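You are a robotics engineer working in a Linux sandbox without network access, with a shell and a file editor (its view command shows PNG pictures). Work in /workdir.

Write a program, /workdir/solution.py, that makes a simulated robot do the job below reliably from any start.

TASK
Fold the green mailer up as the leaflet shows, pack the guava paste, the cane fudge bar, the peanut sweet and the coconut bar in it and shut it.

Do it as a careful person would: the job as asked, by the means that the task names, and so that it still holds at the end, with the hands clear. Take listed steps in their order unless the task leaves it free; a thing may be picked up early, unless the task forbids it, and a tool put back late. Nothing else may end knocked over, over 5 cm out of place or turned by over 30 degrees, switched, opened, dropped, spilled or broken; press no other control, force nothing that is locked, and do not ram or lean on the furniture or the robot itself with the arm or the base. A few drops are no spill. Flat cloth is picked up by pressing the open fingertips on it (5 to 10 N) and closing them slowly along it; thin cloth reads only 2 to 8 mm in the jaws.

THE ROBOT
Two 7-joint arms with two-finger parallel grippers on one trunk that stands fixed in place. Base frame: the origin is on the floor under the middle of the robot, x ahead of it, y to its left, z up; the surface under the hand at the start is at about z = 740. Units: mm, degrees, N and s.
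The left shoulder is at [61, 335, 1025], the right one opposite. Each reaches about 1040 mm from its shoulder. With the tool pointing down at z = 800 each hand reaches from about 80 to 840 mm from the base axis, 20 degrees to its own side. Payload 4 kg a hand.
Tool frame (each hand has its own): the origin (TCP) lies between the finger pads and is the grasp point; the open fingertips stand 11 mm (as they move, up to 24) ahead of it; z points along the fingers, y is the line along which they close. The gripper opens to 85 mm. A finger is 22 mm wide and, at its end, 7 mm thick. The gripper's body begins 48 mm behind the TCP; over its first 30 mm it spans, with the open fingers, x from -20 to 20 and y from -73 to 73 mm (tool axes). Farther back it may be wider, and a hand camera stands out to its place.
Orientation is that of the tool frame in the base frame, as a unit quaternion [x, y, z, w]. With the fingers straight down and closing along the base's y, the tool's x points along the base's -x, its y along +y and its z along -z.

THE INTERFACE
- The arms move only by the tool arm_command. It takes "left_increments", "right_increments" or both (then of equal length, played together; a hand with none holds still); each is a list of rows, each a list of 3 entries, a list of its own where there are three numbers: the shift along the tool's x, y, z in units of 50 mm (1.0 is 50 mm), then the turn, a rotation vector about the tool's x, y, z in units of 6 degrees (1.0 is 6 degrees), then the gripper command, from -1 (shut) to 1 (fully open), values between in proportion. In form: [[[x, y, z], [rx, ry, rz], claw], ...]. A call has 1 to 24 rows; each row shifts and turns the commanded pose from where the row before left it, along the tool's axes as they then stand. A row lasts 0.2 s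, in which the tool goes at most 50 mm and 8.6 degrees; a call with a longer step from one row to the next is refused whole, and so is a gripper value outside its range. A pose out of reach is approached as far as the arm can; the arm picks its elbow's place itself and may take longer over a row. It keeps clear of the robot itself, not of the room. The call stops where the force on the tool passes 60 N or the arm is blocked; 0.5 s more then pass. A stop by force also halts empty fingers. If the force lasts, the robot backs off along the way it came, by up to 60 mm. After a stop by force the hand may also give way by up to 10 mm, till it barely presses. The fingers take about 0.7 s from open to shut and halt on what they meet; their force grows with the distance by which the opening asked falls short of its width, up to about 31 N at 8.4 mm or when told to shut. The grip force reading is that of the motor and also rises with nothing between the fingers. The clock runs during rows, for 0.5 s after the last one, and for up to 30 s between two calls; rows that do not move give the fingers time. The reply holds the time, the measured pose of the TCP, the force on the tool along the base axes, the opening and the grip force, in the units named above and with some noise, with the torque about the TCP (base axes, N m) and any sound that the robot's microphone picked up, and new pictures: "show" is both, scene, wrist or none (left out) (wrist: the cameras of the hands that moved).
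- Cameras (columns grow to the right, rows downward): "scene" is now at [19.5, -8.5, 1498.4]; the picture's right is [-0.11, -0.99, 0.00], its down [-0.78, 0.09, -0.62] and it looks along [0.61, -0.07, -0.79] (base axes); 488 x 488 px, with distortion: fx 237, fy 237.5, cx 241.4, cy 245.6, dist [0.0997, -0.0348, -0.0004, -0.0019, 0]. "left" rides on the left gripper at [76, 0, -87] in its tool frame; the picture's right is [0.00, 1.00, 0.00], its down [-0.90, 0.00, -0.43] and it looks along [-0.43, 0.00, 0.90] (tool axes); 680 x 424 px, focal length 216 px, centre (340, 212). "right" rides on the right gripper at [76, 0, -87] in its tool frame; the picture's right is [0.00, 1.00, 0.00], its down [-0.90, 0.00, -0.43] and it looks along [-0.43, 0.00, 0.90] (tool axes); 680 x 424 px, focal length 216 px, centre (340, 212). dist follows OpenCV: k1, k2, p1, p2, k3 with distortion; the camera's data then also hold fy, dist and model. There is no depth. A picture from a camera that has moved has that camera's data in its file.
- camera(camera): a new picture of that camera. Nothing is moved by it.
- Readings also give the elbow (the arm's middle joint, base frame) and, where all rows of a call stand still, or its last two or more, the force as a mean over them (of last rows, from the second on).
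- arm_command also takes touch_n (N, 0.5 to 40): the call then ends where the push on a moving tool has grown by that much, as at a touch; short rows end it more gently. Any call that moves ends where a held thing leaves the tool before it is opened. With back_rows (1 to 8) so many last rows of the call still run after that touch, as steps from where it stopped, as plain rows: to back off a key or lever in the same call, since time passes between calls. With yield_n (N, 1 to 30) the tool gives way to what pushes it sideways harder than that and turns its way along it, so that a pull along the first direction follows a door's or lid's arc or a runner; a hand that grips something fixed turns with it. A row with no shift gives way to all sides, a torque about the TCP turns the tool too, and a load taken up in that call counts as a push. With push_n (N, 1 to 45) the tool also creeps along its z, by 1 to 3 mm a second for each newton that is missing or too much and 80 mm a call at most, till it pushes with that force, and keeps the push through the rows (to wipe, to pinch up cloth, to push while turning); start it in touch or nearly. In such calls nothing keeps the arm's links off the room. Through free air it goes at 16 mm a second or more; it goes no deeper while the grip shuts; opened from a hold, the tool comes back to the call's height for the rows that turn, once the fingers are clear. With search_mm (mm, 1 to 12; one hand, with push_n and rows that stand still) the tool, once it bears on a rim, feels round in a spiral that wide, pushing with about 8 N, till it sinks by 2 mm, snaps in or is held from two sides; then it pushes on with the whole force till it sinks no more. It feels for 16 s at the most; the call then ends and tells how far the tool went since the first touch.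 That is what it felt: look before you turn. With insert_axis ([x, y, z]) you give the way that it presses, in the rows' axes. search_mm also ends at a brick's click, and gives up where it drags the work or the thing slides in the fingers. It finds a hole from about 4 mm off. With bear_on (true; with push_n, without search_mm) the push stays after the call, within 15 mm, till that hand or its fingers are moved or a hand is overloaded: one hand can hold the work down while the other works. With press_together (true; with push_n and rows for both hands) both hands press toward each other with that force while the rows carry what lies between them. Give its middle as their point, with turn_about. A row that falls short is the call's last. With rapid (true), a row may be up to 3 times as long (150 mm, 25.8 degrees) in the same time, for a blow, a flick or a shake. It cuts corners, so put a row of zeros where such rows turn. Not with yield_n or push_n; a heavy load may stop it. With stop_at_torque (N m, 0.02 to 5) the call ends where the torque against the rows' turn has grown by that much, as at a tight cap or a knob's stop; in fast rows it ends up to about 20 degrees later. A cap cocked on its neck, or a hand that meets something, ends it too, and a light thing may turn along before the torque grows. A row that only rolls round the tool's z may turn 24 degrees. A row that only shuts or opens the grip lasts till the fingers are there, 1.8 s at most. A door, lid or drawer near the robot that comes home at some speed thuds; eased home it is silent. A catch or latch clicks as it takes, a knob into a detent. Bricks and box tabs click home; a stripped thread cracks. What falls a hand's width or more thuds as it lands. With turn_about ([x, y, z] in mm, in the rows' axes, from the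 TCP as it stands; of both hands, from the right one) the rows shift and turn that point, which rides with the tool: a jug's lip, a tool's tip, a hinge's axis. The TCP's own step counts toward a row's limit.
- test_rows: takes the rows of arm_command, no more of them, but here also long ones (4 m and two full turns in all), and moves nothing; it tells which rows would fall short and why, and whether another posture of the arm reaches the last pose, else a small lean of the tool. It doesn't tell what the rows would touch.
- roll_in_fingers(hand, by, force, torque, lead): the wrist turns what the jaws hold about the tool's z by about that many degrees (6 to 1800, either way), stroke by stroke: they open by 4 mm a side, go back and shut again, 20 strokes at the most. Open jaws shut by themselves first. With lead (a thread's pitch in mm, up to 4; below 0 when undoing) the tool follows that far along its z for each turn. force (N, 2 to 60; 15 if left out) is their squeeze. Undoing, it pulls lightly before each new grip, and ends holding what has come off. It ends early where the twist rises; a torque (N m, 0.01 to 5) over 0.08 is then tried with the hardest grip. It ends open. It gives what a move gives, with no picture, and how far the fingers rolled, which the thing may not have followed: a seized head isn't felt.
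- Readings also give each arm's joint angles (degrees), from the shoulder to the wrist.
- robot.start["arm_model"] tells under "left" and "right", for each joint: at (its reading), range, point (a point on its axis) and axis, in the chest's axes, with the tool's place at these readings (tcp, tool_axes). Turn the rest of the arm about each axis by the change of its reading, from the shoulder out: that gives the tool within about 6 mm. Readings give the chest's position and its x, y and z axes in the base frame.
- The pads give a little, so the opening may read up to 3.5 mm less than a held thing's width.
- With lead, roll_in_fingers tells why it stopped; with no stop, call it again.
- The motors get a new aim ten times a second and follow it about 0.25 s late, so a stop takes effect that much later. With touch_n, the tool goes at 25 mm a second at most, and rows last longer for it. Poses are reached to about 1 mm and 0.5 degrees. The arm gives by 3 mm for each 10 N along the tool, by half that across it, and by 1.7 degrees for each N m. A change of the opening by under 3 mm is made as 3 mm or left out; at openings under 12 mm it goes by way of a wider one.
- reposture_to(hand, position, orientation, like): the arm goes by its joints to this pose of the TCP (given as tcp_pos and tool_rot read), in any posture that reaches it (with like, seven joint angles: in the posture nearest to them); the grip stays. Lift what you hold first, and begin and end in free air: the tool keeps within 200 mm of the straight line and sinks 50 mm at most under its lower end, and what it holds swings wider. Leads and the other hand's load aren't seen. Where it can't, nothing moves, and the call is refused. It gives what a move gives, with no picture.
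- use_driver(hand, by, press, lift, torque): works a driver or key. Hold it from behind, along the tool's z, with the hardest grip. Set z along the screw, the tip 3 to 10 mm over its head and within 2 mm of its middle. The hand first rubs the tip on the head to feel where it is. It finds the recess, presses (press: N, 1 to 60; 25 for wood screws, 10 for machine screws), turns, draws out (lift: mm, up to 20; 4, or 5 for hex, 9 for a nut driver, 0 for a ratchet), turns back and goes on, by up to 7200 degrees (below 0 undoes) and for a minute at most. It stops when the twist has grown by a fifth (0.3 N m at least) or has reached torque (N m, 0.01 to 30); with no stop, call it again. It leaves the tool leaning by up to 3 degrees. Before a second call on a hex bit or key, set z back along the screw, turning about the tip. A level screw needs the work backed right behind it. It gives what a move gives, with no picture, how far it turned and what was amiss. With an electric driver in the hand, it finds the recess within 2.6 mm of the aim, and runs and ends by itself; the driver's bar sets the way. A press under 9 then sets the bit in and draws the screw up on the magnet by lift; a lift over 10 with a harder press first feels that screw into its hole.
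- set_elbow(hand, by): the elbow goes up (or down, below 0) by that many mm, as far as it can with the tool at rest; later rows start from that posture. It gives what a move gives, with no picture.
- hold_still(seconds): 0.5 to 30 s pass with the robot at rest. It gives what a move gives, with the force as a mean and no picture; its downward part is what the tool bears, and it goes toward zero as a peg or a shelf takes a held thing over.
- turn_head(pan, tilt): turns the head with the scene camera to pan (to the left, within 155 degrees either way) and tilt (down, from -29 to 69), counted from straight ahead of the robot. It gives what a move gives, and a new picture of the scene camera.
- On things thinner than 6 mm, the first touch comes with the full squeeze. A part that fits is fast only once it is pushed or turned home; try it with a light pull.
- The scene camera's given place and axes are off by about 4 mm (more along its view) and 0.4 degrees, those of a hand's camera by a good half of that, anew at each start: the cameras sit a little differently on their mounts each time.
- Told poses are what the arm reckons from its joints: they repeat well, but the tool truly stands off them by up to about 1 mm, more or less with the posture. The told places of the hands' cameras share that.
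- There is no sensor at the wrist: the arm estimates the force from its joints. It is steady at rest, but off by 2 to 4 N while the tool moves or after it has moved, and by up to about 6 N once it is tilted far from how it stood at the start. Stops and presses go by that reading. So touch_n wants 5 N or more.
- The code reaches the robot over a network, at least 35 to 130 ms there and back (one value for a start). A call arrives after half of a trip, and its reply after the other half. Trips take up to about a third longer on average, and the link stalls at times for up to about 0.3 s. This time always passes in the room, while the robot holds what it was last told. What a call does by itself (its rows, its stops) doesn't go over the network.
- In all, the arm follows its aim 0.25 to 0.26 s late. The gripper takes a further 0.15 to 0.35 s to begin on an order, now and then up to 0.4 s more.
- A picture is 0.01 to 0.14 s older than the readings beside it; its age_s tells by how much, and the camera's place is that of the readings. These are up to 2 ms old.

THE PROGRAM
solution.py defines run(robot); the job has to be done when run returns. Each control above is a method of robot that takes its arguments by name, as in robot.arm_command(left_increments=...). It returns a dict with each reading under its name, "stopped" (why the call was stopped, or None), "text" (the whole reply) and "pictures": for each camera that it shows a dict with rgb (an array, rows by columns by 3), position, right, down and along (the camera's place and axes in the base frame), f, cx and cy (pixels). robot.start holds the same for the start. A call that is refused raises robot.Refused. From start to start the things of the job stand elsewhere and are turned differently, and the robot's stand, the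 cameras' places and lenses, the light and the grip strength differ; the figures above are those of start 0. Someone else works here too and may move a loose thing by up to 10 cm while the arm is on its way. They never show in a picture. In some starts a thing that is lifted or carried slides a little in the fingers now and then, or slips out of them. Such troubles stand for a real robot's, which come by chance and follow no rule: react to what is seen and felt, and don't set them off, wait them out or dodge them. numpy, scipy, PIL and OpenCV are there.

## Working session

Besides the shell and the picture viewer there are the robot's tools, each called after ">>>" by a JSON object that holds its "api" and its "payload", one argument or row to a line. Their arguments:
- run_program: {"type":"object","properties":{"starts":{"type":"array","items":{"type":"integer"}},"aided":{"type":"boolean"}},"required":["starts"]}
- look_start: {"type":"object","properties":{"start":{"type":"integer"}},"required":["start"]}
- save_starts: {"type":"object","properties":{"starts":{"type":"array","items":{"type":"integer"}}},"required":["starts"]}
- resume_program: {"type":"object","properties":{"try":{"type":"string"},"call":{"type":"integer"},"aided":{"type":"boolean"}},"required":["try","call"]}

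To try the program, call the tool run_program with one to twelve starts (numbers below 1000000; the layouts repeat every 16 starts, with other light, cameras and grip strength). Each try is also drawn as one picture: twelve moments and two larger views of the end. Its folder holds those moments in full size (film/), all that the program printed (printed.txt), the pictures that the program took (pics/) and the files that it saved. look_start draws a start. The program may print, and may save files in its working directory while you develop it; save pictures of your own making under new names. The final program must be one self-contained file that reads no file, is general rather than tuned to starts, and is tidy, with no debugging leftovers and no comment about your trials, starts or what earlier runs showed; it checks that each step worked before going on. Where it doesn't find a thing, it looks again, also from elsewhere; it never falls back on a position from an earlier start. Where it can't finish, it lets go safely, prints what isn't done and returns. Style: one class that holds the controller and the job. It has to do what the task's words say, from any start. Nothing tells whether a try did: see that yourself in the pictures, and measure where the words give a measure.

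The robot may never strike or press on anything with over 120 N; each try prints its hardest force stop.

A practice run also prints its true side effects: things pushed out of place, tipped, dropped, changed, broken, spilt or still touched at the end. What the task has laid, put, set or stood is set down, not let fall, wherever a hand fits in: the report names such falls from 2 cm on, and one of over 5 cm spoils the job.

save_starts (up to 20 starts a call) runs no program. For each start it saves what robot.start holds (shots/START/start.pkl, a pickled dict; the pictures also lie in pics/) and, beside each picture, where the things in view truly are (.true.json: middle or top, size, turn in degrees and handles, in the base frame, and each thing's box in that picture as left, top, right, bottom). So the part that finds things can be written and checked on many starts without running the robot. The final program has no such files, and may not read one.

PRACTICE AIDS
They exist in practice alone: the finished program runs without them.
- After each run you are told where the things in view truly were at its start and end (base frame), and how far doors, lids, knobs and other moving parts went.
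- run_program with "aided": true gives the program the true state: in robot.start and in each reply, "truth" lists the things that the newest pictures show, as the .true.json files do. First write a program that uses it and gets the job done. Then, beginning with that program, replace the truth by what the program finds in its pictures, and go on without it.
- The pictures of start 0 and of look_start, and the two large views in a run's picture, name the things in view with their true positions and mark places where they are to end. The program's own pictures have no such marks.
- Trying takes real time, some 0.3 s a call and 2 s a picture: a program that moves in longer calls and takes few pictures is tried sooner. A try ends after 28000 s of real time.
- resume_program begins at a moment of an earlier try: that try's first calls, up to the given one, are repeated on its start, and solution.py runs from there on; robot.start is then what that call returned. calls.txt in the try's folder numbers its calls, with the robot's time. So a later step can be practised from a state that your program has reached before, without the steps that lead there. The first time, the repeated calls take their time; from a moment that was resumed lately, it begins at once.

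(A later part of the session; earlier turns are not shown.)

>>> {"api": "run_program", "payload": {
  "starts": [130,131,132,133,134,135,136,137,138,139,140,141]
}}

```text
start 130: the program ran to its end; ended at 684 s after 383 calls; force stops 0; side effects: none; picture: runs/043_start130/film.png
truly, at the start (base frame, mm): green mailer middle [568.0, 10.0, 741.0], turned -103.0 degrees; guava paste middle [513.0, 286.0, 750.0], turned 119.0 degrees; green mailer inside top [572.0, 9.0, 743.0], turned -103.0 degrees; cane fudge bar middle [716.0, 413.0, 750.0], turned -156.0 degrees; peanut sweet middle [746.0, -202.0, 749.0], turned -146.0 degrees; coconut bar middle [655.0, -416.0, 749.0], turned -84.0 degrees; green mailer right wall top middle [533.0, -141.0, 741.0], turned to 0.0 degrees (shut 90.0, open 0.0); green mailer right inner wall middle [526.0, -172.0, 741.0], turned to 0.0 degrees (shut 90.0, open 0.0); green mailer right outer wall middle [541.0, -109.0, 741.0], turned to -0.0 degrees (shut 90.0, open 0.0); green mailer left front ear middle [515.0, 139.0, 741.0], turned to -0.0 degrees (shut 90.0, open 0.0); green mailer right front ear middle [463.0, -82.0, 741.0], turned to -0.0 degrees (shut 90.0, open 0.0); green mailer left inner wall middle [611.0, 192.0, 741.0], turned to 0.0 degrees (shut 90.0, open 0.0); green mailer right back ear middle [622.0, -119.0, 741.0], turned to 0.0 degrees (shut 90.0, open 0.0); green mailer left wall top middle [603.0, 161.0, 741.0], turned to 0.0 degrees (shut 90.0, open 0.0); green mailer left outer wall middle [596.0, 130.0, 741.0], turned to -0.0 degrees (shut 90.0, open 0.0); green mailer front wall middle [488.0, 29.0, 741.0], turned to 0.0 degrees (shut 90.0, open 0.0)
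truly, at the end (base frame, mm): green mailer right wall top middle [597.0, -91.0, 799.0], turned to 90.6 degrees (shut 90.0, open 0.0); green mailer left wall top middle [592.0, 89.0, 800.0], turned to 89.2 degrees (shut 90.0, open 0.0); green mailer right outer wall middle [597.0, -95.0, 771.0], turned to 89.5 degrees (shut 90.0, open 0.0); green mailer left outer wall middle [592.0, 92.0, 771.0], turned to 89.5 degrees (shut 90.0, open 0.0); green mailer right lid wing middle [598.0, -83.0, 776.0], turned to 88.9 degrees (shut 90.0, open 0.0); green mailer left lid wing middle [593.0, 81.0, 776.0], turned to 88.9 degrees (shut 90.0, open 0.0); green mailer left inner wall middle [592.0, 85.0, 771.0], turned to 90.1 degrees (shut 90.0, open 0.0); green mailer right inner wall middle [597.0, -87.0, 771.0], turned to 88.7 degrees (shut 90.0, open 0.0); green mailer lid middle [595.0, -1.0, 797.0], turned to 91.5 degrees (shut 90.0, open 0.0); green mailer back wall middle [648.0, 1.0, 771.0], turned to 91.0 degrees (shut 90.0, open 0.0); green mailer front wall middle [540.0, -3.0, 770.0], turned to 89.3 degrees (shut 90.0, open 0.0); green mailer tuck flap middle [543.0, -3.0, 769.0], turned to 88.0 degrees (shut 90.0, open 0.0); clothes brush middle [560.0, -620.0, 755.0], turned -82.0 degrees
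truly, parts that move: green mailer right wall top turns from 90 (shut) to 0 (open) degrees: 0 at the start, 0 to 98.6 on the way, 90.6 at the end; green mailer right inner wall turns from 90 (shut) to 0 (open) degrees: 0 at the start, 0 to 108.3 on the way, 88.7 at the end; green mailer right outer wall turns from 90 (shut) to 0 (open) degrees: -0 at the start, -0 to 90.4 on the way, 89.5 at the end; green mailer left front ear turns from 90 (shut) to 0 (open) degrees: -0 at the start, -27.7 to 172 on the way, 89.5 at the end; green mailer right front ear turns from 90 (shut) to 0 (open) degrees: -0 at the start, -27.7 to 172 on the way, 89.5 at the end; green mailer left inner wall turns from 90 (shut) to 0 (open) degrees: 0 at the start, 0 to 109.1 on the way, 90.1 at the end; green mailer right back ear turns from 90 (shut) to 0 (open) degrees: 0 at the start, -27.5 to 167.7 on the way, 89.5 at the end; green mailer left wall top turns from 90 (shut) to 0 (open) degrees: 0 at the start, 0 to 96.8 on the way, 89.2 at the end
The mailer is folded, packed and shut.

start 131: the program ran to its end; ended at 749 s after 425 calls; force stops 0; side effects: none; picture: runs/043_start131/film.png
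truly, at the start (base frame, mm): green mailer middle [543.0, -52.0, 741.0], turned -80.0 degrees; guava paste middle [770.0, 221.0, 750.0], turned -34.0 degrees; green mailer inside top [547.0, -51.0, 743.0], turned -80.0 degrees; cane fudge bar middle [482.0, 336.0, 750.0], turned -71.0 degrees; peanut sweet middle [728.0, -284.0, 749.0], turned -154.0 degrees; coconut bar middle [591.0, -328.0, 749.0], turned -46.0 degrees; green mailer left inner wall middle [510.0, 132.0, 741.0], turned to 0.0 degrees (shut 90.0, open 0.0); green mailer left wall top middle [516.0, 101.0, 741.0], turned to 0.0 degrees (shut 90.0, open 0.0); green mailer left outer wall middle [521.0, 69.0, 741.0], turned to -0.0 degrees (shut 90.0, open 0.0); green mailer right front ear middle [483.0, -178.0, 741.0], turned to -0.0 degrees (shut 90.0, open 0.0); green mailer left back ear middle [603.0, 74.0, 741.0], turned to 0.0 degrees (shut 90.0, open 0.0); green mailer right wall top middle [570.0, -204.0, 741.0], turned to 0.0 degrees (shut 90.0, open 0.0); green mailer right inner wall middle [576.0, -236.0, 741.0], turned to 0.0 degrees (shut 90.0, open 0.0); green mailer left front ear middle [442.0, 46.0, 741.0], turned to -0.0 degrees (shut 90.0, open 0.0); green mailer right outer wall middle [565.0, -173.0, 741.0], turned to -0.0 degrees (shut 90.0, open 0.0); green mailer left lid wing middle [687.0, 79.0, 741.0], turned to 0.0 degrees (shut 90.0, open 0.0)
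truly, at the end (base frame, mm): green mailer left wall top middle [589.0, 92.0, 800.0], turned to 90.4 degrees (shut 90.0, open 0.0); green mailer right wall top middle [596.0, -88.0, 800.0], turned to 90.3 degrees (shut 90.0, open 0.0); green mailer left outer wall middle [589.0, 96.0, 771.0], turned to 89.5 degrees (shut 90.0, open 0.0); green mailer right outer wall middle [596.0, -91.0, 771.0], turned to 89.5 degrees (shut 90.0, open 0.0); green mailer left lid wing middle [590.0, 85.0, 776.0], turned to 88.9 degrees (shut 90.0, open 0.0); green mailer right lid wing middle [596.0, -80.0, 776.0], turned to 88.9 degrees (shut 90.0, open 0.0); green mailer left inner wall middle [589.0, 89.0, 771.0], turned to 88.9 degrees (shut 90.0, open 0.0); green mailer right inner wall middle [596.0, -84.0, 771.0], turned to 89.0 degrees (shut 90.0, open 0.0); green mailer lid middle [593.0, 2.0, 797.0], turned to 91.4 degrees (shut 90.0, open 0.0); green mailer back wall middle [646.0, 4.0, 771.0], turned to 91.2 degrees (shut 90.0, open 0.0); green mailer front wall middle [538.0, 0.0, 770.0], turned to 89.2 degrees (shut 90.0, open 0.0); green mailer tuck flap middle [541.0, 0.0, 769.0], turned to 88.2 degrees (shut 90.0, open 0.0); clothes brush middle [560.0, -620.0, 755.0], turned -82.0 degrees
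truly, parts that move: green mailer left inner wall turns from 90 (shut) to 0 (open) degrees: 0 at the start, 0 to 109.2 on the way, 88.9 at the end; green mailer left wall top turns from 90 (shut) to 0 (open) degrees: 0 at the start, 0 to 94.3 on the way, 90.4 at the end; green mailer left outer wall turns from 90 (shut) to 0 (open) degrees: -0 at the start, -0 to 90.5 on the way, 89.5 at the end; green mailer right front ear turns from 90 (shut) to 0 (open) degrees: -0 at the start, -25.6 to 171.8 on the way, 89.5 at the end; green mailer left back ear turns from 90 (shut) to 0 (open) degrees: 0 at the start, -27.9 to 169.7 on the way, 89.5 at the end; green mailer right wall top turns from 90 (shut) to 0 (open) degrees: 0 at the start, 0 to 99.2 on the way, 90.3 at the end; green mailer right inner wall turns from 90 (shut) to 0 (open) degrees: 0 at the start, 0 to 109.2 on the way, 89 at the end; green mailer left front ear turns from 90 (shut) to 0 (open) degrees: -0 at the start, -25.6 to 172 on the way, 89.5 at the end
The mailer is folded, packed and shut.

start 132: the program ran to its end; ended at 626 s after 353 calls; force stops 0; side effects: none; picture: runs/043_start132/film.png
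truly, at the start (base frame, mm): green mailer middle [541.0, -27.0, 741.0], turned -94.0 degrees; guava paste middle [527.0, 384.0, 750.0], turned -169.0 degrees; green mailer inside top [545.0, -27.0, 743.0], turned -94.0 degrees; cane fudge bar middle [697.0, 335.0, 750.0], turned 157.0 degrees; peanut sweet middle [769.0, -223.0, 749.0], turned -179.0 degrees; coconut bar middle [585.0, -348.0, 749.0], turned 168.0 degrees; green mailer left inner wall middle [553.0, 159.0, 741.0], turned to 0.0 degrees (shut 90.0, open 0.0); green mailer left wall top middle [551.0, 127.0, 741.0], turned to 0.0 degrees (shut 90.0, open 0.0); green mailer right inner wall middle [528.0, -213.0, 741.0], turned to 0.0 degrees (shut 90.0, open 0.0); green mailer left front ear middle [467.0, 92.0, 741.0], turned to -0.0 degrees (shut 90.0, open 0.0); green mailer left outer wall middle [549.0, 95.0, 741.0], turned to -0.0 degrees (shut 90.0, open 0.0); green mailer right wall top middle [530.0, -182.0, 741.0], turned to 0.0 degrees (shut 90.0, open 0.0); green mailer right outer wall middle [532.0, -149.0, 741.0], turned to -0.0 degrees (shut 90.0, open 0.0); green mailer right front ear middle [452.0, -135.0, 741.0], turned to -0.0 degrees (shut 90.0, open 0.0); green mailer left back ear middle [630.0, 81.0, 741.0], turned to 0.0 degrees (shut 90.0, open 0.0); green mailer right back ear middle [615.0, -146.0, 741.0], turned to 0.0 degrees (shut 90.0, open 0.0)
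truly, at the end (base frame, mm): green mailer right wall top middle [598.0, -89.0, 799.0], turned to 93.5 degrees (shut 90.0, open 0.0); green mailer left wall top middle [590.0, 92.0, 800.0], turned to 87.8 degrees (shut 90.0, open 0.0); green mailer right outer wall middle [598.0, -92.0, 771.0], turned to 89.5 degrees (shut 90.0, open 0.0); green mailer right lid wing middle [598.0, -81.0, 776.0], turned to 88.9 degrees (shut 90.0, open 0.0); green mailer left outer wall middle [590.0, 95.0, 771.0], turned to 89.5 degrees (shut 90.0, open 0.0); green mailer right inner wall middle [597.0, -85.0, 771.0], turned to 85.8 degrees (shut 90.0, open 0.0); green mailer left lid wing middle [591.0, 84.0, 776.0], turned to 88.9 degrees (shut 90.0, open 0.0); green mailer left inner wall middle [590.0, 88.0, 771.0], turned to 91.5 degrees (shut 90.0, open 0.0); green mailer lid middle [594.0, 1.0, 797.0], turned to 91.5 degrees (shut 90.0, open 0.0); green mailer back wall middle [647.0, 4.0, 771.0], turned to 91.0 degrees (shut 90.0, open 0.0); green mailer front wall middle [540.0, -1.0, 770.0], turned to 89.3 degrees (shut 90.0, open 0.0); green mailer tuck flap middle [543.0, -1.0, 769.0], turned to 88.0 degrees (shut 90.0, open 0.0)
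truly, parts that move: green mailer left inner wall turns from 90 (shut) to 0 (open) degrees: 0 at the start, 0 to 109.2 on the way, 91.5 at the end; green mailer left wall top turns from 90 (shut) to 0 (open) degrees: 0 at the start, 0 to 97.4 on the way, 87.8 at the end; green mailer right inner wall turns from 90 (shut) to 0 (open) degrees: 0 at the start, 0 to 106.8 on the way, 85.8 at the end; green mailer left front ear turns from 90 (shut) to 0 (open) degrees: -0 at the start, -25.2 to 170 on the way, 89.5 at the end; green mailer left outer wall turns from 90 (shut) to 0 (open) degrees: -0 at the start, -0 to 90.5 on the way, 89.5 at the end; green mailer right wall top turns from 90 (shut) to 0 (open) degrees: 0 at the start, 0 to 98.8 on the way, 93.5 at the end; green mailer right outer wall turns from 90 (shut) to 0 (open) degrees: -0 at the start, -0 to 90.4 on the way, 89.5 at the end; green mailer right front ear turns from 90 (shut) to 0 (open) degrees: -0 at the start, -25.2 to 171.5 on the way, 89.5 at the end
The mailer is folded, packed and shut.

start 133: the program ran to its end; ended at 702 s after 434 calls; force stops 0; side effects: none; picture: runs/043_start133/film.png
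truly, at the start (base frame, mm): green mailer middle [559.0, -18.0, 741.0], turned -108.0 degrees; guava paste middle [643.0, 394.0, 750.0], turned -101.0 degrees; green mailer inside top [563.0, -19.0, 743.0], turned -108.0 degrees; cane fudge bar middle [817.0, 178.0, 750.0], turned -113.0 degrees; peanut sweet middle [481.0, -312.0, 749.0], turned -47.0 degrees; coconut bar middle [742.0, -303.0, 749.0], turned 82.0 degrees; green mailer left front ear middle [517.0, 116.0, 741.0], turned to -0.0 degrees (shut 90.0, open 0.0); green mailer left wall top middle [608.0, 129.0, 741.0], turned to 0.0 degrees (shut 90.0, open 0.0); green mailer left inner wall middle [618.0, 159.0, 741.0], turned to 0.0 degrees (shut 90.0, open 0.0); green mailer left outer wall middle [598.0, 98.0, 741.0], turned to -0.0 degrees (shut 90.0, open 0.0); green mailer right inner wall middle [500.0, -195.0, 741.0], turned to 0.0 degrees (shut 90.0, open 0.0); green mailer right wall top middle [510.0, -165.0, 741.0], turned to 0.0 degrees (shut 90.0, open 0.0); green mailer front wall middle [480.0, 8.0, 741.0], turned to 0.0 degrees (shut 90.0, open 0.0); green mailer right outer wall middle [520.0, -134.0, 741.0], turned to -0.0 degrees (shut 90.0, open 0.0); green mailer left back ear middle [672.0, 64.0, 741.0], turned to 0.0 degrees (shut 90.0, open 0.0); green mailer right back ear middle [600.0, -152.0, 741.0], turned to 0.0 degrees (shut 90.0, open 0.0)
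truly, at the end (base frame, mm): green mailer left wall top middle [590.0, 91.0, 800.0], turned to 87.1 degrees (shut 90.0, open 0.0); green mailer right wall top middle [596.0, -90.0, 799.0], turned to 92.1 degrees (shut 90.0, open 0.0); green mailer right outer wall middle [596.0, -93.0, 771.0], turned to 89.5 degrees (shut 90.0, open 0.0); green mailer left outer wall middle [590.0, 94.0, 771.0], turned to 89.5 degrees (shut 90.0, open 0.0); green mailer left lid wing middle [591.0, 83.0, 776.0], turned to 88.9 degrees (shut 90.0, open 0.0); green mailer right lid wing middle [597.0, -82.0, 776.0], turned to 88.9 degrees (shut 90.0, open 0.0); green mailer left inner wall middle [591.0, 87.0, 771.0], turned to 92.2 degrees (shut 90.0, open 0.0); green mailer right inner wall middle [596.0, -86.0, 771.0], turned to 87.2 degrees (shut 90.0, open 0.0); green mailer lid middle [594.0, 1.0, 797.0], turned to 91.4 degrees (shut 90.0, open 0.0); green mailer back wall middle [647.0, 2.0, 771.0], turned to 91.1 degrees (shut 90.0, open 0.0); green mailer front wall middle [539.0, -1.0, 770.0], turned to 89.3 degrees (shut 90.0, open 0.0); green mailer tuck flap middle [542.0, -1.0, 769.0], turned to 88.1 degrees (shut 90.0, open 0.0); leaflet middle [930.0, -94.0, 873.0], turned -86.0 degrees; clothes brush middle [560.0, -620.0, 755.0], turned -82.0 degrees
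truly, parts that move: green mailer left front ear turns from 90 (shut) to 0 (open) degrees: -0 at the start, -27.5 to 170.4 on the way, 89.5 at the end; green mailer left wall top turns from 90 (shut) to 0 (open) degrees: 0 at the start, 0 to 97 on the way, 87.1 at the end; green mailer left inner wall turns from 90 (shut) to 0 (open) degrees: 0 at the start, 0 to 108.8 on the way, 92.2 at the end; green mailer left outer wall turns from 90 (shut) to 0 (open) degrees: -0 at the start, -0 to 90.6 on the way, 89.5 at the end; green mailer right inner wall turns from 90 (shut) to 0 (open) degrees: 0 at the start, 0 to 108.8 on the way, 87.2 at the end; green mailer right wall top turns from 90 (shut) to 0 (open) degrees: 0 at the start, 0 to 98.9 on the way, 92.1 at the end; green mailer front wall turns from 90 (shut) to 0 (open) degrees: 0 at the start, -2.9 to 146.2 on the way, 89.3 at the end; green mailer right outer wall turns from 90 (shut) to 0 (open) degrees: -0 at the start, -0 to 90.4 on the way, 89.5 at the end
The mailer is folded, packed and shut.

start 134: the program ran to its end; ended at 772 s after 508 calls; force stops 0; side effects: none; picture: runs/043_start134/film.png
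truly, at the start (base frame, mm): green mailer middle [649.0, -67.0, 741.0], turned 57.0 degrees; guava paste middle [517.0, 295.0, 750.0], turned 157.0 degrees; green mailer inside top [646.0, -64.0, 743.0], turned 57.0 degrees; cane fudge bar middle [653.0, 260.0, 750.0], turned 170.0 degrees; peanut sweet middle [700.0, -321.0, 749.0], turned -152.0 degrees; coconut bar middle [478.0, -285.0, 749.0], turned 4.0 degrees; green mailer left inner wall middle [548.0, -223.0, 741.0], turned to 0.0 degrees (shut 90.0, open 0.0); green mailer left wall top middle [565.0, -197.0, 741.0], turned to 0.0 degrees (shut 90.0, open 0.0); green mailer left outer wall middle [582.0, -169.0, 741.0], turned to -0.0 degrees (shut 90.0, open 0.0); green mailer left front ear middle [656.0, -206.0, 741.0], turned to -0.0 degrees (shut 90.0, open 0.0); green mailer left back ear middle [519.0, -118.0, 741.0], turned to 0.0 degrees (shut 90.0, open 0.0); green mailer right lid wing middle [566.0, 110.0, 741.0], turned to 0.0 degrees (shut 90.0, open 0.0); green mailer tuck flap middle [446.0, 65.0, 741.0], turned to -0.0 degrees (shut 90.0, open 0.0); green mailer front wall middle [718.0, -111.0, 741.0], turned to 0.0 degrees (shut 90.0, open 0.0); green mailer lid middle [511.0, 23.0, 741.0], turned to -0.0 degrees (shut 90.0, open 0.0); green mailer left lid wing middle [454.0, -63.0, 741.0], turned to 0.0 degrees (shut 90.0, open 0.0)
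truly, at the end (base frame, mm): peanut sweet middle [579.0, -138.0, 749.0], turned 0.0 degrees; green mailer left wall top middle [591.0, 92.0, 800.0], turned to 87.1 degrees (shut 90.0, open 0.0); green mailer right wall top middle [595.0, -89.0, 799.0], turned to 93.8 degrees (shut 90.0, open 0.0); green mailer left outer wall middle [591.0, 95.0, 771.0], turned to 89.5 degrees (shut 90.0, open 0.0); green mailer right outer wall middle [595.0, -92.0, 771.0], turned to 89.5 degrees (shut 90.0, open 0.0); green mailer left lid wing middle [592.0, 84.0, 776.0], turned to 88.9 degrees (shut 90.0, open 0.0); green mailer right lid wing middle [596.0, -81.0, 776.0], turned to 88.9 degrees (shut 90.0, open 0.0); green mailer left inner wall middle [591.0, 88.0, 771.0], turned to 92.2 degrees (shut 90.0, open 0.0); green mailer right inner wall middle [595.0, -85.0, 771.0], turned to 85.5 degrees (shut 90.0, open 0.0); green mailer lid middle [593.0, 2.0, 797.0], turned to 91.4 degrees (shut 90.0, open 0.0); green mailer back wall middle [646.0, 3.0, 771.0], turned to 91.2 degrees (shut 90.0, open 0.0); green mailer front wall middle [539.0, 0.0, 770.0], turned to 89.2 degrees (shut 90.0, open 0.0); green mailer tuck flap middle [542.0, 0.0, 769.0], turned to 88.2 degrees (shut 90.0, open 0.0); leaflet middle [953.0, -98.0, 873.0], turned -92.0 degrees; clothes brush middle [560.0, -620.0, 755.0], turned -82.0 degrees
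truly, parts that move: green mailer left inner wall turns from 90 (shut) to 0 (open) degrees: 0 at the start, 0 to 108.6 on the way, 92.2 at the end; green mailer left wall top turns from 90 (shut) to 0 (open) degrees: 0 at the start, 0 to 96.2 on the way, 87.1 at the end; green mailer left outer wall turns from 90 (shut) to 0 (open) degrees: -0 at the start, -0 to 90.6 on the way, 89.5 at the end; green mailer left front ear turns from 90 (shut) to 0 (open) degrees: -0 at the start, -24.5 to 171.8 on the way, 89.5 at the end; green mailer left back ear turns from 90 (shut) to 0 (open) degrees: 0 at the start, -27.8 to 168.9 on the way, 89.5 at the end; green mailer right lid wing turns from 90 (shut) to 0 (open) degrees: 0 at the start, 0 to 93 on the way, 88.9 at the end; green mailer tuck flap turns from 90 (shut) to 0 (open) degrees: -0 at the start, -0 to 111.9 on the way, 88.2 at the end; green mailer front wall turns from 90 (shut) to 0 (open) degrees: 0 at the start, -2.8 to 145.1 on the way, 89.2 at the end
The mailer is folded, packed and shut.

start 135: the program ran to its end; ended at 667 s after 377 calls; force stops 0; side effects: none; picture: runs/043_start135/film.png
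truly, at the start (base frame, mm): green mailer middle [572.0, -114.0, 741.0], turned -75.0 degrees; guava paste middle [535.0, 185.0, 750.0], turned -59.0 degrees; green mailer inside top [576.0, -113.0, 743.0], turned -75.0 degrees; cane fudge bar middle [714.0, 202.0, 750.0], turned 14.0 degrees; peanut sweet middle [520.0, -349.0, 749.0], turned -44.0 degrees; coconut bar middle [773.0, -356.0, 749.0], turned -69.0 degrees; green mailer left inner wall middle [523.0, 66.0, 741.0], turned to 0.0 degrees (shut 90.0, open 0.0); green mailer left wall top middle [531.0, 35.0, 741.0], turned to 0.0 degrees (shut 90.0, open 0.0); green mailer left front ear middle [463.0, -26.0, 741.0], turned to -0.0 degrees (shut 90.0, open 0.0); green mailer left outer wall middle [540.0, 4.0, 741.0], turned to -0.0 degrees (shut 90.0, open 0.0); green mailer left back ear middle [621.0, 17.0, 741.0], turned to 0.0 degrees (shut 90.0, open 0.0); green mailer right front ear middle [523.0, -245.0, 741.0], turned to -0.0 degrees (shut 90.0, open 0.0); green mailer front wall middle [492.0, -136.0, 741.0], turned to 0.0 degrees (shut 90.0, open 0.0); green mailer right outer wall middle [604.0, -232.0, 741.0], turned to -0.0 degrees (shut 90.0, open 0.0); green mailer right wall top middle [613.0, -264.0, 741.0], turned to 0.0 degrees (shut 90.0, open 0.0); green mailer right inner wall middle [621.0, -294.0, 741.0], turned to 0.0 degrees (shut 90.0, open 0.0)
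truly, at the end (base frame, mm): green mailer left wall top middle [588.0, 90.0, 800.0], turned to 89.3 degrees (shut 90.0, open 0.0); green mailer right wall top middle [596.0, -90.0, 800.0], turned to 90.2 degrees (shut 90.0, open 0.0); green mailer left outer wall middle [587.0, 93.0, 771.0], turned to 89.5 degrees (shut 90.0, open 0.0); green mailer right outer wall middle [596.0, -94.0, 771.0], turned to 89.5 degrees (shut 90.0, open 0.0); green mailer left lid wing middle [589.0, 82.0, 776.0], turned to 88.9 degrees (shut 90.0, open 0.0); green mailer right lid wing middle [597.0, -82.0, 776.0], turned to 88.9 degrees (shut 90.0, open 0.0); green mailer left inner wall middle [588.0, 86.0, 771.0], turned to 90.0 degrees (shut 90.0, open 0.0); green mailer right inner wall middle [596.0, -86.0, 771.0], turned to 89.0 degrees (shut 90.0, open 0.0); green mailer lid middle [592.0, 0.0, 797.0], turned to 91.5 degrees (shut 90.0, open 0.0); green mailer back wall middle [645.0, 2.0, 771.0], turned to 91.0 degrees (shut 90.0, open 0.0); green mailer front wall middle [538.0, -3.0, 770.0], turned to 89.3 degrees (shut 90.0, open 0.0); green mailer tuck flap middle [541.0, -3.0, 769.0], turned to 88.0 degrees (shut 90.0, open 0.0); leaflet middle [956.0, -212.0, 873.0], turned -93.0 degrees
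truly, parts that move: green mailer left inner wall turns from 90 (shut) to 0 (open) degrees: 0 at the start, 0 to 109 on the way, 90 at the end; green mailer left wall top turns from 90 (shut) to 0 (open) degrees: 0 at the start, 0 to 94.1 on the way, 89.3 at the end; green mailer left front ear turns from 90 (shut) to 0 (open) degrees: -0 at the start, -27.9 to 171 on the way, 89.5 at the end; green mailer left outer wall turns from 90 (shut) to 0 (open) degrees: -0 at the start, -0 to 90.5 on the way, 89.5 at the end; green mailer left back ear turns from 90 (shut) to 0 (open) degrees: 0 at the start, -26.3 to 170.7 on the way, 89.5 at the end; green mailer right front ear turns from 90 (shut) to 0 (open) degrees: -0 at the start, -27.9 to 170.9 on the way, 89.5 at the end; green mailer front wall turns from 90 (shut) to 0 (open) degrees: 0 at the start, -2.9 to 146.3 on the way, 89.3 at the end; green mailer right outer wall turns from 90 (shut) to 0 (open) degrees: -0 at the start, -0 to 90.4 on the way, 89.5 at the end
The mailer is folded, packed and shut.

start 136: the program ran to its end; ended at 762 s after 447 calls; force stops 0; side effects: none; picture: runs/043_start136/film.png
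truly, at the start (base frame, mm): green mailer middle [578.0, -11.0, 741.0], turned -53.0 degrees; guava paste middle [803.0, 299.0, 750.0], turned -64.0 degrees; green mailer inside top [582.0, -8.0, 743.0], turned -53.0 degrees; cane fudge bar middle [596.0, 225.0, 750.0], turned 68.0 degrees; peanut sweet middle [599.0, -327.0, 749.0], turned 136.0 degrees; coconut bar middle [471.0, -269.0, 749.0], turned -103.0 degrees; green mailer left inner wall middle [467.0, 139.0, 741.0], turned to 0.0 degrees (shut 90.0, open 0.0); green mailer left wall top middle [486.0, 113.0, 741.0], turned to 0.0 degrees (shut 90.0, open 0.0); green mailer left back ear middle [576.0, 129.0, 741.0], turned to 0.0 degrees (shut 90.0, open 0.0); green mailer left outer wall middle [505.0, 87.0, 741.0], turned to -0.0 degrees (shut 90.0, open 0.0); green mailer left lid wing middle [649.0, 171.0, 741.0], turned to 0.0 degrees (shut 90.0, open 0.0); green mailer left front ear middle [445.0, 32.0, 741.0], turned to -0.0 degrees (shut 90.0, open 0.0); green mailer back wall middle [645.0, 39.0, 741.0], turned to -0.0 degrees (shut 90.0, open 0.0); green mailer lid middle [710.0, 88.0, 741.0], turned to -0.0 degrees (shut 90.0, open 0.0); green mailer right front ear middle [581.0, -151.0, 741.0], turned to -0.0 degrees (shut 90.0, open 0.0); green mailer front wall middle [512.0, -60.0, 741.0], turned to 0.0 degrees (shut 90.0, open 0.0)
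truly, at the end (base frame, mm): green mailer right wall top middle [596.0, -90.0, 799.0], turned to 92.1 degrees (shut 90.0, open 0.0); green mailer left wall top middle [592.0, 91.0, 800.0], turned to 87.1 degrees (shut 90.0, open 0.0); green mailer right outer wall middle [597.0, -93.0, 771.0], turned to 89.5 degrees (shut 90.0, open 0.0); green mailer right lid wing middle [597.0, -82.0, 776.0], turned to 88.9 degrees (shut 90.0, open 0.0); green mailer left outer wall middle [592.0, 94.0, 771.0], turned to 89.5 degrees (shut 90.0, open 0.0); green mailer right inner wall middle [596.0, -86.0, 771.0], turned to 87.1 degrees (shut 90.0, open 0.0); green mailer left lid wing middle [593.0, 83.0, 776.0], turned to 88.9 degrees (shut 90.0, open 0.0); green mailer left inner wall middle [592.0, 87.0, 771.0], turned to 92.2 degrees (shut 90.0, open 0.0); green mailer lid middle [595.0, 1.0, 797.0], turned to 91.5 degrees (shut 90.0, open 0.0); green mailer back wall middle [648.0, 2.0, 771.0], turned to 91.0 degrees (shut 90.0, open 0.0); green mailer front wall middle [540.0, -1.0, 770.0], turned to 89.3 degrees (shut 90.0, open 0.0); green mailer tuck flap middle [543.0, -1.0, 769.0], turned to 88.0 degrees (shut 90.0, open 0.0)
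truly, parts that move: green mailer left inner wall turns from 90 (shut) to 0 (open) degrees: 0 at the start, 0 to 109.5 on the way, 92.2 at the end; green mailer left wall top turns from 90 (shut) to 0 (open) degrees: 0 at the start, 0 to 97.1 on the way, 87.1 at the end; green mailer left back ear turns from 90 (shut) to 0 (open) degrees: 0 at the start, -27.9 to 170.5 on the way, 89.5 at the end; green mailer left outer wall turns from 90 (shut) to 0 (open) degrees: -0 at the start, -0 to 90.6 on the way, 89.5 at the end; green mailer left lid wing turns from 90 (shut) to 0 (open) degrees: 0 at the start, -0.5 to 93 on the way, 88.9 at the end; green mailer left front ear turns from 90 (shut) to 0 (open) degrees: -0 at the start, -25.9 to 171 on the way, 89.5 at the end; green mailer back wall turns from 90 (shut) to 0 (open) degrees: -0 at the start, -0.4 to 146.6 on the way, 91 at the end; green mailer lid turns from 90 (shut) to 0 (open) degrees: -0 at the start, -10.9 to 91.5 on the way, 91.5 at the end
The mailer is folded, packed and shut.

start 137: the program ran to its end; ended at 683 s after 359 calls; force stops 0; side effects: none; picture: runs/043_start137/film.png
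truly, at the start (base frame, mm): green mailer middle [582.0, 45.0, 741.0], turned -85.0 degrees; guava paste middle [639.0, 301.0, 750.0], turned -105.0 degrees; green mailer inside top [586.0, 46.0, 743.0], turned -85.0 degrees; cane fudge bar middle [461.0, 252.0, 750.0], turned 164.0 degrees; peanut sweet middle [744.0, -169.0, 749.0], turned -25.0 degrees; coconut bar middle [766.0, -373.0, 749.0], turned 6.0 degrees; green mailer left front ear middle [491.0, 152.0, 741.0], turned to -0.0 degrees (shut 90.0, open 0.0); green mailer front wall middle [499.0, 39.0, 741.0], turned to 0.0 degrees (shut 90.0, open 0.0); green mailer left outer wall middle [572.0, 167.0, 741.0], turned to -0.0 degrees (shut 90.0, open 0.0); green mailer left wall top middle [570.0, 200.0, 741.0], turned to 0.0 degrees (shut 90.0, open 0.0); green mailer right inner wall middle [597.0, -141.0, 741.0], turned to 0.0 degrees (shut 90.0, open 0.0); green mailer left inner wall middle [567.0, 231.0, 741.0], turned to 0.0 degrees (shut 90.0, open 0.0); green mailer right front ear middle [509.0, -74.0, 741.0], turned to -0.0 degrees (shut 90.0, open 0.0); green mailer right wall top middle [594.0, -109.0, 741.0], turned to 0.0 degrees (shut 90.0, open 0.0); green mailer right outer wall middle [592.0, -77.0, 741.0], turned to -0.0 degrees (shut 90.0, open 0.0); green mailer left back ear middle [654.0, 165.0, 741.0], turned to 0.0 degrees (shut 90.0, open 0.0)
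truly, at the end (base frame, mm): green mailer right wall top middle [597.0, -93.0, 799.0], turned to 93.7 degrees (shut 90.0, open 0.0); green mailer left wall top middle [591.0, 87.0, 799.0], turned to 92.7 degrees (shut 90.0, open 0.0); green mailer left outer wall middle [591.0, 91.0, 771.0], turned to 89.5 degrees (shut 90.0, open 0.0); green mailer right outer wall middle [597.0, -96.0, 771.0], turned to 89.5 degrees (shut 90.0, open 0.0); green mailer right lid wing middle [598.0, -85.0, 776.0], turned to 88.9 degrees (shut 90.0, open 0.0); green mailer left lid wing middle [592.0, 79.0, 776.0], turned to 88.9 degrees (shut 90.0, open 0.0); green mailer left inner wall middle [592.0, 83.0, 771.0], turned to 86.6 degrees (shut 90.0, open 0.0); green mailer right inner wall middle [597.0, -89.0, 771.0], turned to 85.6 degrees (shut 90.0, open 0.0); green mailer lid middle [595.0, -3.0, 797.0], turned to 91.4 degrees (shut 90.0, open 0.0); green mailer back wall middle [648.0, -1.0, 771.0], turned to 91.1 degrees (shut 90.0, open 0.0); green mailer front wall middle [540.0, -5.0, 770.0], turned to 89.3 degrees (shut 90.0, open 0.0); green mailer tuck flap middle [543.0, -5.0, 769.0], turned to 88.1 degrees (shut 90.0, open 0.0); leaflet middle [951.0, -74.0, 873.0], turned -88.0 degrees; clothes brush middle [560.0, -620.0, 755.0], turned -82.0 degrees
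truly, parts that move: green mailer left front ear turns from 90 (shut) to 0 (open) degrees: -0 at the start, -27.8 to 171.3 on the way, 89.5 at the end; green mailer front wall turns from 90 (shut) to 0 (open) degrees: 0 at the start, -2.6 to 146.3 on the way, 89.3 at the end; green mailer left outer wall turns from 90 (shut) to 0 (open) degrees: -0 at the start, -0 to 90.5 on the way, 89.5 at the end; green mailer left wall top turns from 90 (shut) to 0 (open) degrees: 0 at the start, 0 to 97.2 on the way, 92.7 at the end; green mailer right inner wall turns from 90 (shut) to 0 (open) degrees: 0 at the start, 0 to 106.8 on the way, 85.6 at the end; green mailer left inner wall turns from 90 (shut) to 0 (open) degrees: 0 at the start, 0 to 108.2 on the way, 86.6 at the end; green mailer right front ear turns from 90 (shut) to 0 (open) degrees: -0 at the start, -27.8 to 171.9 on the way, 89.5 at the end; green mailer right wall top turns from 90 (shut) to 0 (open) degrees: 0 at the start, 0 to 99.2 on the way, 93.7 at the end
The mailer is folded, packed and shut.

start 138: the program ran to its end; ended at 611 s after 344 calls; force stops 0; side effects: none; picture: runs/043_start138/film.png
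truly, at the start (base frame, mm): green mailer middle [569.0, -45.0, 741.0], turned -87.0 degrees; guava paste middle [524.0, 336.0, 750.0], turned -89.0 degrees; green mailer inside top [573.0, -44.0, 743.0], turned -87.0 degrees; cane fudge bar middle [772.0, 323.0, 750.0], turned -90.0 degrees; peanut sweet middle [505.0, -361.0, 749.0], turned 149.0 degrees; coconut bar middle [772.0, -266.0, 749.0], turned 136.0 degrees; green mailer left inner wall middle [559.0, 142.0, 741.0], turned to 0.0 degrees (shut 90.0, open 0.0); green mailer left wall top middle [561.0, 110.0, 741.0], turned to 0.0 degrees (shut 90.0, open 0.0); green mailer left outer wall middle [563.0, 78.0, 741.0], turned to -0.0 degrees (shut 90.0, open 0.0); green mailer left front ear middle [482.0, 64.0, 741.0], turned to -0.0 degrees (shut 90.0, open 0.0); green mailer left back ear middle [645.0, 73.0, 741.0], turned to 0.0 degrees (shut 90.0, open 0.0); green mailer right front ear middle [494.0, -163.0, 741.0], turned to -0.0 degrees (shut 90.0, open 0.0); green mailer front wall middle [487.0, -49.0, 741.0], turned to 0.0 degrees (shut 90.0, open 0.0); green mailer right outer wall middle [576.0, -167.0, 741.0], turned to -0.0 degrees (shut 90.0, open 0.0); green mailer right wall top middle [578.0, -199.0, 741.0], turned to 0.0 degrees (shut 90.0, open 0.0); green mailer right inner wall middle [580.0, -231.0, 741.0], turned to 0.0 degrees (shut 90.0, open 0.0)
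truly, at the end (base frame, mm): green mailer right wall top middle [596.0, -88.0, 800.0], turned to 90.4 degrees (shut 90.0, open 0.0); green mailer left wall top middle [589.0, 92.0, 800.0], turned to 87.1 degrees (shut 90.0, open 0.0); green mailer right outer wall middle [596.0, -91.0, 771.0], turned to 89.5 degrees (shut 90.0, open 0.0); green mailer left outer wall middle [589.0, 96.0, 771.0], turned to 89.5 degrees (shut 90.0, open 0.0); green mailer right lid wing middle [596.0, -80.0, 776.0], turned to 88.9 degrees (shut 90.0, open 0.0); green mailer right inner wall middle [595.0, -84.0, 771.0], turned to 88.9 degrees (shut 90.0, open 0.0); green mailer left lid wing middle [590.0, 84.0, 776.0], turned to 88.9 degrees (shut 90.0, open 0.0); green mailer left inner wall middle [589.0, 88.0, 771.0], turned to 92.2 degrees (shut 90.0, open 0.0); green mailer lid middle [593.0, 2.0, 797.0], turned to 91.5 degrees (shut 90.0, open 0.0); green mailer front wall middle [538.0, 0.0, 770.0], turned to 89.3 degrees (shut 90.0, open 0.0); green mailer back wall middle [646.0, 4.0, 771.0], turned to 91.0 degrees (shut 90.0, open 0.0); green mailer tuck flap middle [541.0, 0.0, 769.0], turned to 88.0 degrees (shut 90.0, open 0.0); clothes brush middle [560.0, -620.0, 755.0], turned -82.0 degrees
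truly, parts that move: green mailer left inner wall turns from 90 (shut) to 0 (open) degrees: 0 at the start, 0 to 109.1 on the way, 92.2 at the end; green mailer left wall top turns from 90 (shut) to 0 (open) degrees: 0 at the start, 0 to 97.5 on the way, 87.1 at the end; green mailer left outer wall turns from 90 (shut) to 0 (open) degrees: -0 at the start, -0 to 90.5 on the way, 89.5 at the end; green mailer left front ear turns from 90 (shut) to 0 (open) degrees: -0 at the start, -25.4 to 171.7 on the way, 89.5 at the end; green mailer left back ear turns from 90 (shut) to 0 (open) degrees: 0 at the start, -27.9 to 167.5 on the way, 89.5 at the end; green mailer right front ear turns from 90 (shut) to 0 (open) degrees: -0 at the start, -25.4 to 172 on the way, 89.5 at the end; green mailer front wall turns from 90 (shut) to 0 (open) degrees: 0 at the start, -2.8 to 145.4 on the way, 89.3 at the end; green mailer right outer wall turns from 90 (shut) to 0 (open) degrees: -0 at the start, -0 to 90.4 on the way, 89.5 at the end
The mailer is folded, packed and shut.

start 139: the program ran to its end; ended at 811 s after 458 calls; force stops 0; side effects: none; picture: runs/043_start139/film.png
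truly, at the start (base frame, mm): green mailer middle [570.0, -106.0, 741.0], turned -111.0 degrees; guava paste middle [833.0, 140.0, 750.0], turned -118.0 degrees; green mailer inside top [574.0, -107.0, 743.0], turned -111.0 degrees; cane fudge bar middle [632.0, 192.0, 750.0], turned -99.0 degrees; peanut sweet middle [635.0, -471.0, 749.0], turned -76.0 degrees; coconut bar middle [829.0, -419.0, 749.0], turned 19.0 degrees; green mailer right inner wall middle [503.0, -280.0, 741.0], turned to 0.0 degrees (shut 90.0, open 0.0); green mailer right wall top middle [514.0, -250.0, 741.0], turned to 0.0 degrees (shut 90.0, open 0.0); green mailer right outer wall middle [526.0, -220.0, 741.0], turned to -0.0 degrees (shut 90.0, open 0.0); green mailer right back ear middle [605.0, -241.0, 741.0], turned to 0.0 degrees (shut 90.0, open 0.0); green mailer right front ear middle [453.0, -182.0, 741.0], turned to -0.0 degrees (shut 90.0, open 0.0); green mailer left front ear middle [535.0, 30.0, 741.0], turned to -0.0 degrees (shut 90.0, open 0.0); green mailer right lid wing middle [687.0, -262.0, 741.0], turned to 0.0 degrees (shut 90.0, open 0.0); green mailer left wall top middle [626.0, 39.0, 741.0], turned to 0.0 degrees (shut 90.0, open 0.0); green mailer left inner wall middle [638.0, 68.0, 741.0], turned to 0.0 degrees (shut 90.0, open 0.0); green mailer front wall middle [493.0, -76.0, 741.0], turned to 0.0 degrees (shut 90.0, open 0.0)
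truly, at the end (base frame, mm): green mailer left wall top middle [590.0, 89.0, 800.0], turned to 83.3 degrees (shut 90.0, open 0.0); green mailer right wall top middle [597.0, -91.0, 800.0], turned to 88.9 degrees (shut 90.0, open 0.0); green mailer left outer wall middle [590.0, 93.0, 771.0], turned to 89.6 degrees (shut 90.0, open 0.0); green mailer right outer wall middle [597.0, -94.0, 771.0], turned to 89.5 degrees (shut 90.0, open 0.0); green mailer left lid wing middle [592.0, 82.0, 776.0], turned to 88.9 degrees (shut 90.0, open 0.0); green mailer right lid wing middle [598.0, -83.0, 776.0], turned to 88.9 degrees (shut 90.0, open 0.0); green mailer left inner wall middle [591.0, 85.0, 772.0], turned to 95.9 degrees (shut 90.0, open 0.0); green mailer right inner wall middle [597.0, -87.0, 771.0], turned to 90.4 degrees (shut 90.0, open 0.0); green mailer lid middle [594.0, -1.0, 797.0], turned to 91.5 degrees (shut 90.0, open 0.0); green mailer back wall middle [647.0, 1.0, 771.0], turned to 91.1 degrees (shut 90.0, open 0.0); green mailer front wall middle [539.0, -3.0, 770.0], turned to 89.3 degrees (shut 90.0, open 0.0); green mailer tuck flap middle [543.0, -3.0, 769.0], turned to 88.1 degrees (shut 90.0, open 0.0)
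truly, parts that move: green mailer right inner wall turns from 90 (shut) to 0 (open) degrees: 0 at the start, 0 to 109 on the way, 90.4 at the end; green mailer right wall top turns from 90 (shut) to 0 (open) degrees: 0 at the start, 0 to 99.1 on the way, 88.9 at the end; green mailer right outer wall turns from 90 (shut) to 0 (open) degrees: -0 at the start, -0 to 90.5 on the way, 89.5 at the end; green mailer right back ear turns from 90 (shut) to 0 (open) degrees: 0 at the start, -27.1 to 168.7 on the way, 89.5 at the end; green mailer right front ear turns from 90 (shut) to 0 (open) degrees: -0 at the start, -21.3 to 171.1 on the way, 89.5 at the end; green mailer left front ear turns from 90 (shut) to 0 (open) degrees: -0 at the start, -21.3 to 169.8 on the way, 89.5 at the end; green mailer right lid wing turns from 90 (shut) to 0 (open) degrees: 0 at the start, 0 to 93 on the way, 88.9 at the end; green mailer left wall top turns from 90 (shut) to 0 (open) degrees: 0 at the start, 0 to 94.9 on the way, 83.3 at the end
The mailer is folded, packed and shut.

start 140: the program ran to its end; ended at 793 s after 489 calls; force stops 0; side effects: none; picture: runs/043_start140/film.png
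truly, at the start (base frame, mm): green mailer middle [676.0, -17.0, 741.0], turned 64.0 degrees; guava paste middle [493.0, 349.0, 750.0], turned -164.0 degrees; green mailer inside top [672.0, -15.0, 743.0], turned 64.0 degrees; cane fudge bar middle [612.0, 362.0, 750.0], turned -180.0 degrees; peanut sweet middle [726.0, -359.0, 749.0], turned -144.0 degrees; coconut bar middle [580.0, -304.0, 749.0], turned 105.0 degrees; green mailer right lid wing middle [572.0, 148.0, 741.0], turned to 0.0 degrees (shut 90.0, open 0.0); green mailer tuck flap middle [458.0, 88.0, 741.0], turned to -0.0 degrees (shut 90.0, open 0.0); green mailer lid middle [528.0, 54.0, 741.0], turned to -0.0 degrees (shut 90.0, open 0.0); green mailer right back ear middle [652.0, 121.0, 741.0], turned to 0.0 degrees (shut 90.0, open 0.0); green mailer left inner wall middle [594.0, -185.0, 741.0], turned to 0.0 degrees (shut 90.0, open 0.0); green mailer back wall middle [601.0, 19.0, 741.0], turned to -0.0 degrees (shut 90.0, open 0.0); green mailer left wall top middle [608.0, -157.0, 741.0], turned to 0.0 degrees (shut 90.0, open 0.0); green mailer left back ear middle [553.0, -84.0, 741.0], turned to 0.0 degrees (shut 90.0, open 0.0); green mailer left outer wall middle [622.0, -127.0, 741.0], turned to -0.0 degrees (shut 90.0, open 0.0); green mailer left lid wing middle [482.0, -38.0, 741.0], turned to 0.0 degrees (shut 90.0, open 0.0)
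truly, at the end (base frame, mm): green mailer right wall top middle [600.0, -88.0, 800.0], turned to 89.7 degrees (shut 90.0, open 0.0); green mailer left wall top middle [594.0, 92.0, 800.0], turned to 87.0 degrees (shut 90.0, open 0.0); green mailer right outer wall middle [600.0, -91.0, 771.0], turned to 89.5 degrees (shut 90.0, open 0.0); green mailer left outer wall middle [594.0, 96.0, 771.0], turned to 89.5 degrees (shut 90.0, open 0.0); green mailer right lid wing middle [600.0, -80.0, 776.0], turned to 88.9 degrees (shut 90.0, open 0.0); green mailer left lid wing middle [595.0, 84.0, 776.0], turned to 88.9 degrees (shut 90.0, open 0.0); green mailer right inner wall middle [600.0, -84.0, 771.0], turned to 89.6 degrees (shut 90.0, open 0.0); green mailer left inner wall middle [594.0, 88.0, 771.0], turned to 92.3 degrees (shut 90.0, open 0.0); green mailer lid middle [597.0, 2.0, 797.0], turned to 91.5 degrees (shut 90.0, open 0.0); green mailer back wall middle [650.0, 4.0, 771.0], turned to 91.0 degrees (shut 90.0, open 0.0); green mailer front wall middle [542.0, 0.0, 770.0], turned to 89.3 degrees (shut 90.0, open 0.0); green mailer tuck flap middle [545.0, 0.0, 769.0], turned to 88.0 degrees (shut 90.0, open 0.0); leaflet middle [959.0, 84.0, 873.0], turned -91.0 degrees
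truly, parts that move: green mailer right lid wing turns from 90 (shut) to 0 (open) degrees: 0 at the start, 0 to 92.9 on the way, 88.9 at the end; green mailer tuck flap turns from 90 (shut) to 0 (open) degrees: -0 at the start, -0 to 111.4 on the way, 88 at the end; green mailer lid turns from 90 (shut) to 0 (open) degrees: -0 at the start, -10.7 to 91.5 on the way, 91.5 at the end; green mailer right back ear turns from 90 (shut) to 0 (open) degrees: 0 at the start, -27.8 to 168.7 on the way, 89.5 at the end; green mailer left inner wall turns from 90 (shut) to 0 (open) degrees: 0 at the start, 0 to 108.6 on the way, 92.3 at the end; green mailer back wall turns from 90 (shut) to 0 (open) degrees: -0 at the start, -0.3 to 146.2 on the way, 91 at the end; green mailer left wall top turns from 90 (shut) to 0 (open) degrees: 0 at the start, 0 to 97.1 on the way, 87 at the end; green mailer left back ear turns from 90 (shut) to 0 (open) degrees: 0 at the start, -27.8 to 168.4 on the way, 89.5 at the end
The mailer is folded, packed and shut.

start 141: the program ran to its end; ended at 731 s after 417 calls; force stops 0; side effects: none; picture: runs/043_start141/film.png
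truly, at the start (base frame, mm): green mailer middle [543.0, -45.0, 741.0], turned -76.0 degrees; guava paste middle [697.0, 325.0, 750.0], turned 16.0 degrees; green mailer inside top [546.0, -44.0, 743.0], turned -76.0 degrees; cane fudge bar middle [565.0, 278.0, 750.0], turned 42.0 degrees; peanut sweet middle [735.0, -254.0, 749.0], turned 109.0 degrees; coconut bar middle [631.0, -357.0, 749.0], turned 172.0 degrees; green mailer left inner wall middle [498.0, 136.0, 741.0], turned to 0.0 degrees (shut 90.0, open 0.0); green mailer left wall top middle [505.0, 106.0, 741.0], turned to 0.0 degrees (shut 90.0, open 0.0); green mailer right front ear middle [491.0, -175.0, 741.0], turned to -0.0 degrees (shut 90.0, open 0.0); green mailer left front ear middle [436.0, 46.0, 741.0], turned to -0.0 degrees (shut 90.0, open 0.0); green mailer left outer wall middle [513.0, 74.0, 741.0], turned to -0.0 degrees (shut 90.0, open 0.0); green mailer right inner wall middle [587.0, -226.0, 741.0], turned to 0.0 degrees (shut 90.0, open 0.0); green mailer right wall top middle [580.0, -195.0, 741.0], turned to 0.0 degrees (shut 90.0, open 0.0); green mailer right outer wall middle [572.0, -164.0, 741.0], turned to -0.0 degrees (shut 90.0, open 0.0); green mailer left back ear middle [594.0, 85.0, 741.0], turned to 0.0 degrees (shut 90.0, open 0.0); green mailer front wall middle [462.0, -65.0, 741.0], turned to 0.0 degrees (shut 90.0, open 0.0)
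truly, at the end (base frame, mm): green mailer left wall top middle [591.0, 89.0, 800.0], turned to 88.1 degrees (shut 90.0, open 0.0); green mailer right wall top middle [597.0, -92.0, 799.0], turned to 92.9 degrees (shut 90.0, open 0.0); green mailer right outer wall middle [597.0, -95.0, 771.0], turned to 89.5 degrees (shut 90.0, open 0.0); green mailer left outer wall middle [591.0, 92.0, 771.0], turned to 89.5 degrees (shut 90.0, open 0.0); green mailer right lid wing middle [598.0, -84.0, 776.0], turned to 88.9 degrees (shut 90.0, open 0.0); green mailer left lid wing middle [592.0, 81.0, 776.0], turned to 88.9 degrees (shut 90.0, open 0.0); green mailer left inner wall middle [591.0, 85.0, 771.0], turned to 91.2 degrees (shut 90.0, open 0.0); green mailer right inner wall middle [597.0, -88.0, 771.0], turned to 86.4 degrees (shut 90.0, open 0.0); green mailer lid middle [595.0, -1.0, 797.0], turned to 91.5 degrees (shut 90.0, open 0.0); green mailer back wall middle [647.0, 0.0, 771.0], turned to 91.0 degrees (shut 90.0, open 0.0); green mailer front wall middle [540.0, -3.0, 770.0], turned to 89.3 degrees (shut 90.0, open 0.0); green mailer tuck flap middle [543.0, -3.0, 769.0], turned to 88.0 degrees (shut 90.0, open 0.0); leaflet middle [952.0, -51.0, 873.0], turned -86.0 degrees; clothes brush middle [560.0, -620.0, 755.0], turned -82.0 degrees
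truly, parts that move: green mailer left inner wall turns from 90 (shut) to 0 (open) degrees: 0 at the start, 0 to 110.1 on the way, 91.2 at the end; green mailer left wall top turns from 90 (shut) to 0 (open) degrees: 0 at the start, 0 to 97.8 on the way, 88.1 at the end; green mailer right front ear turns from 90 (shut) to 0 (open) degrees: -0 at the start, -23.8 to 171.9 on the way, 89.5 at the end; green mailer left front ear turns from 90 (shut) to 0 (open) degrees: -0 at the start, -23.8 to 171.2 on the way, 89.5 at the end; green mailer left outer wall turns from 90 (shut) to 0 (open) degrees: -0 at the start, -0 to 90.5 on the way, 89.5 at the end; green mailer right inner wall turns from 90 (shut) to 0 (open) degrees: 0 at the start, 0 to 109.6 on the way, 86.4 at the end; green mailer right wall top turns from 90 (shut) to 0 (open) degrees: 0 at the start, 0 to 99 on the way, 92.9 at the end; green mailer right outer wall turns from 90 (shut) to 0 (open) degrees: -0 at the start, -0 to 90.4 on the way, 89.5 at the end
The mailer is folded, packed and shut.
```

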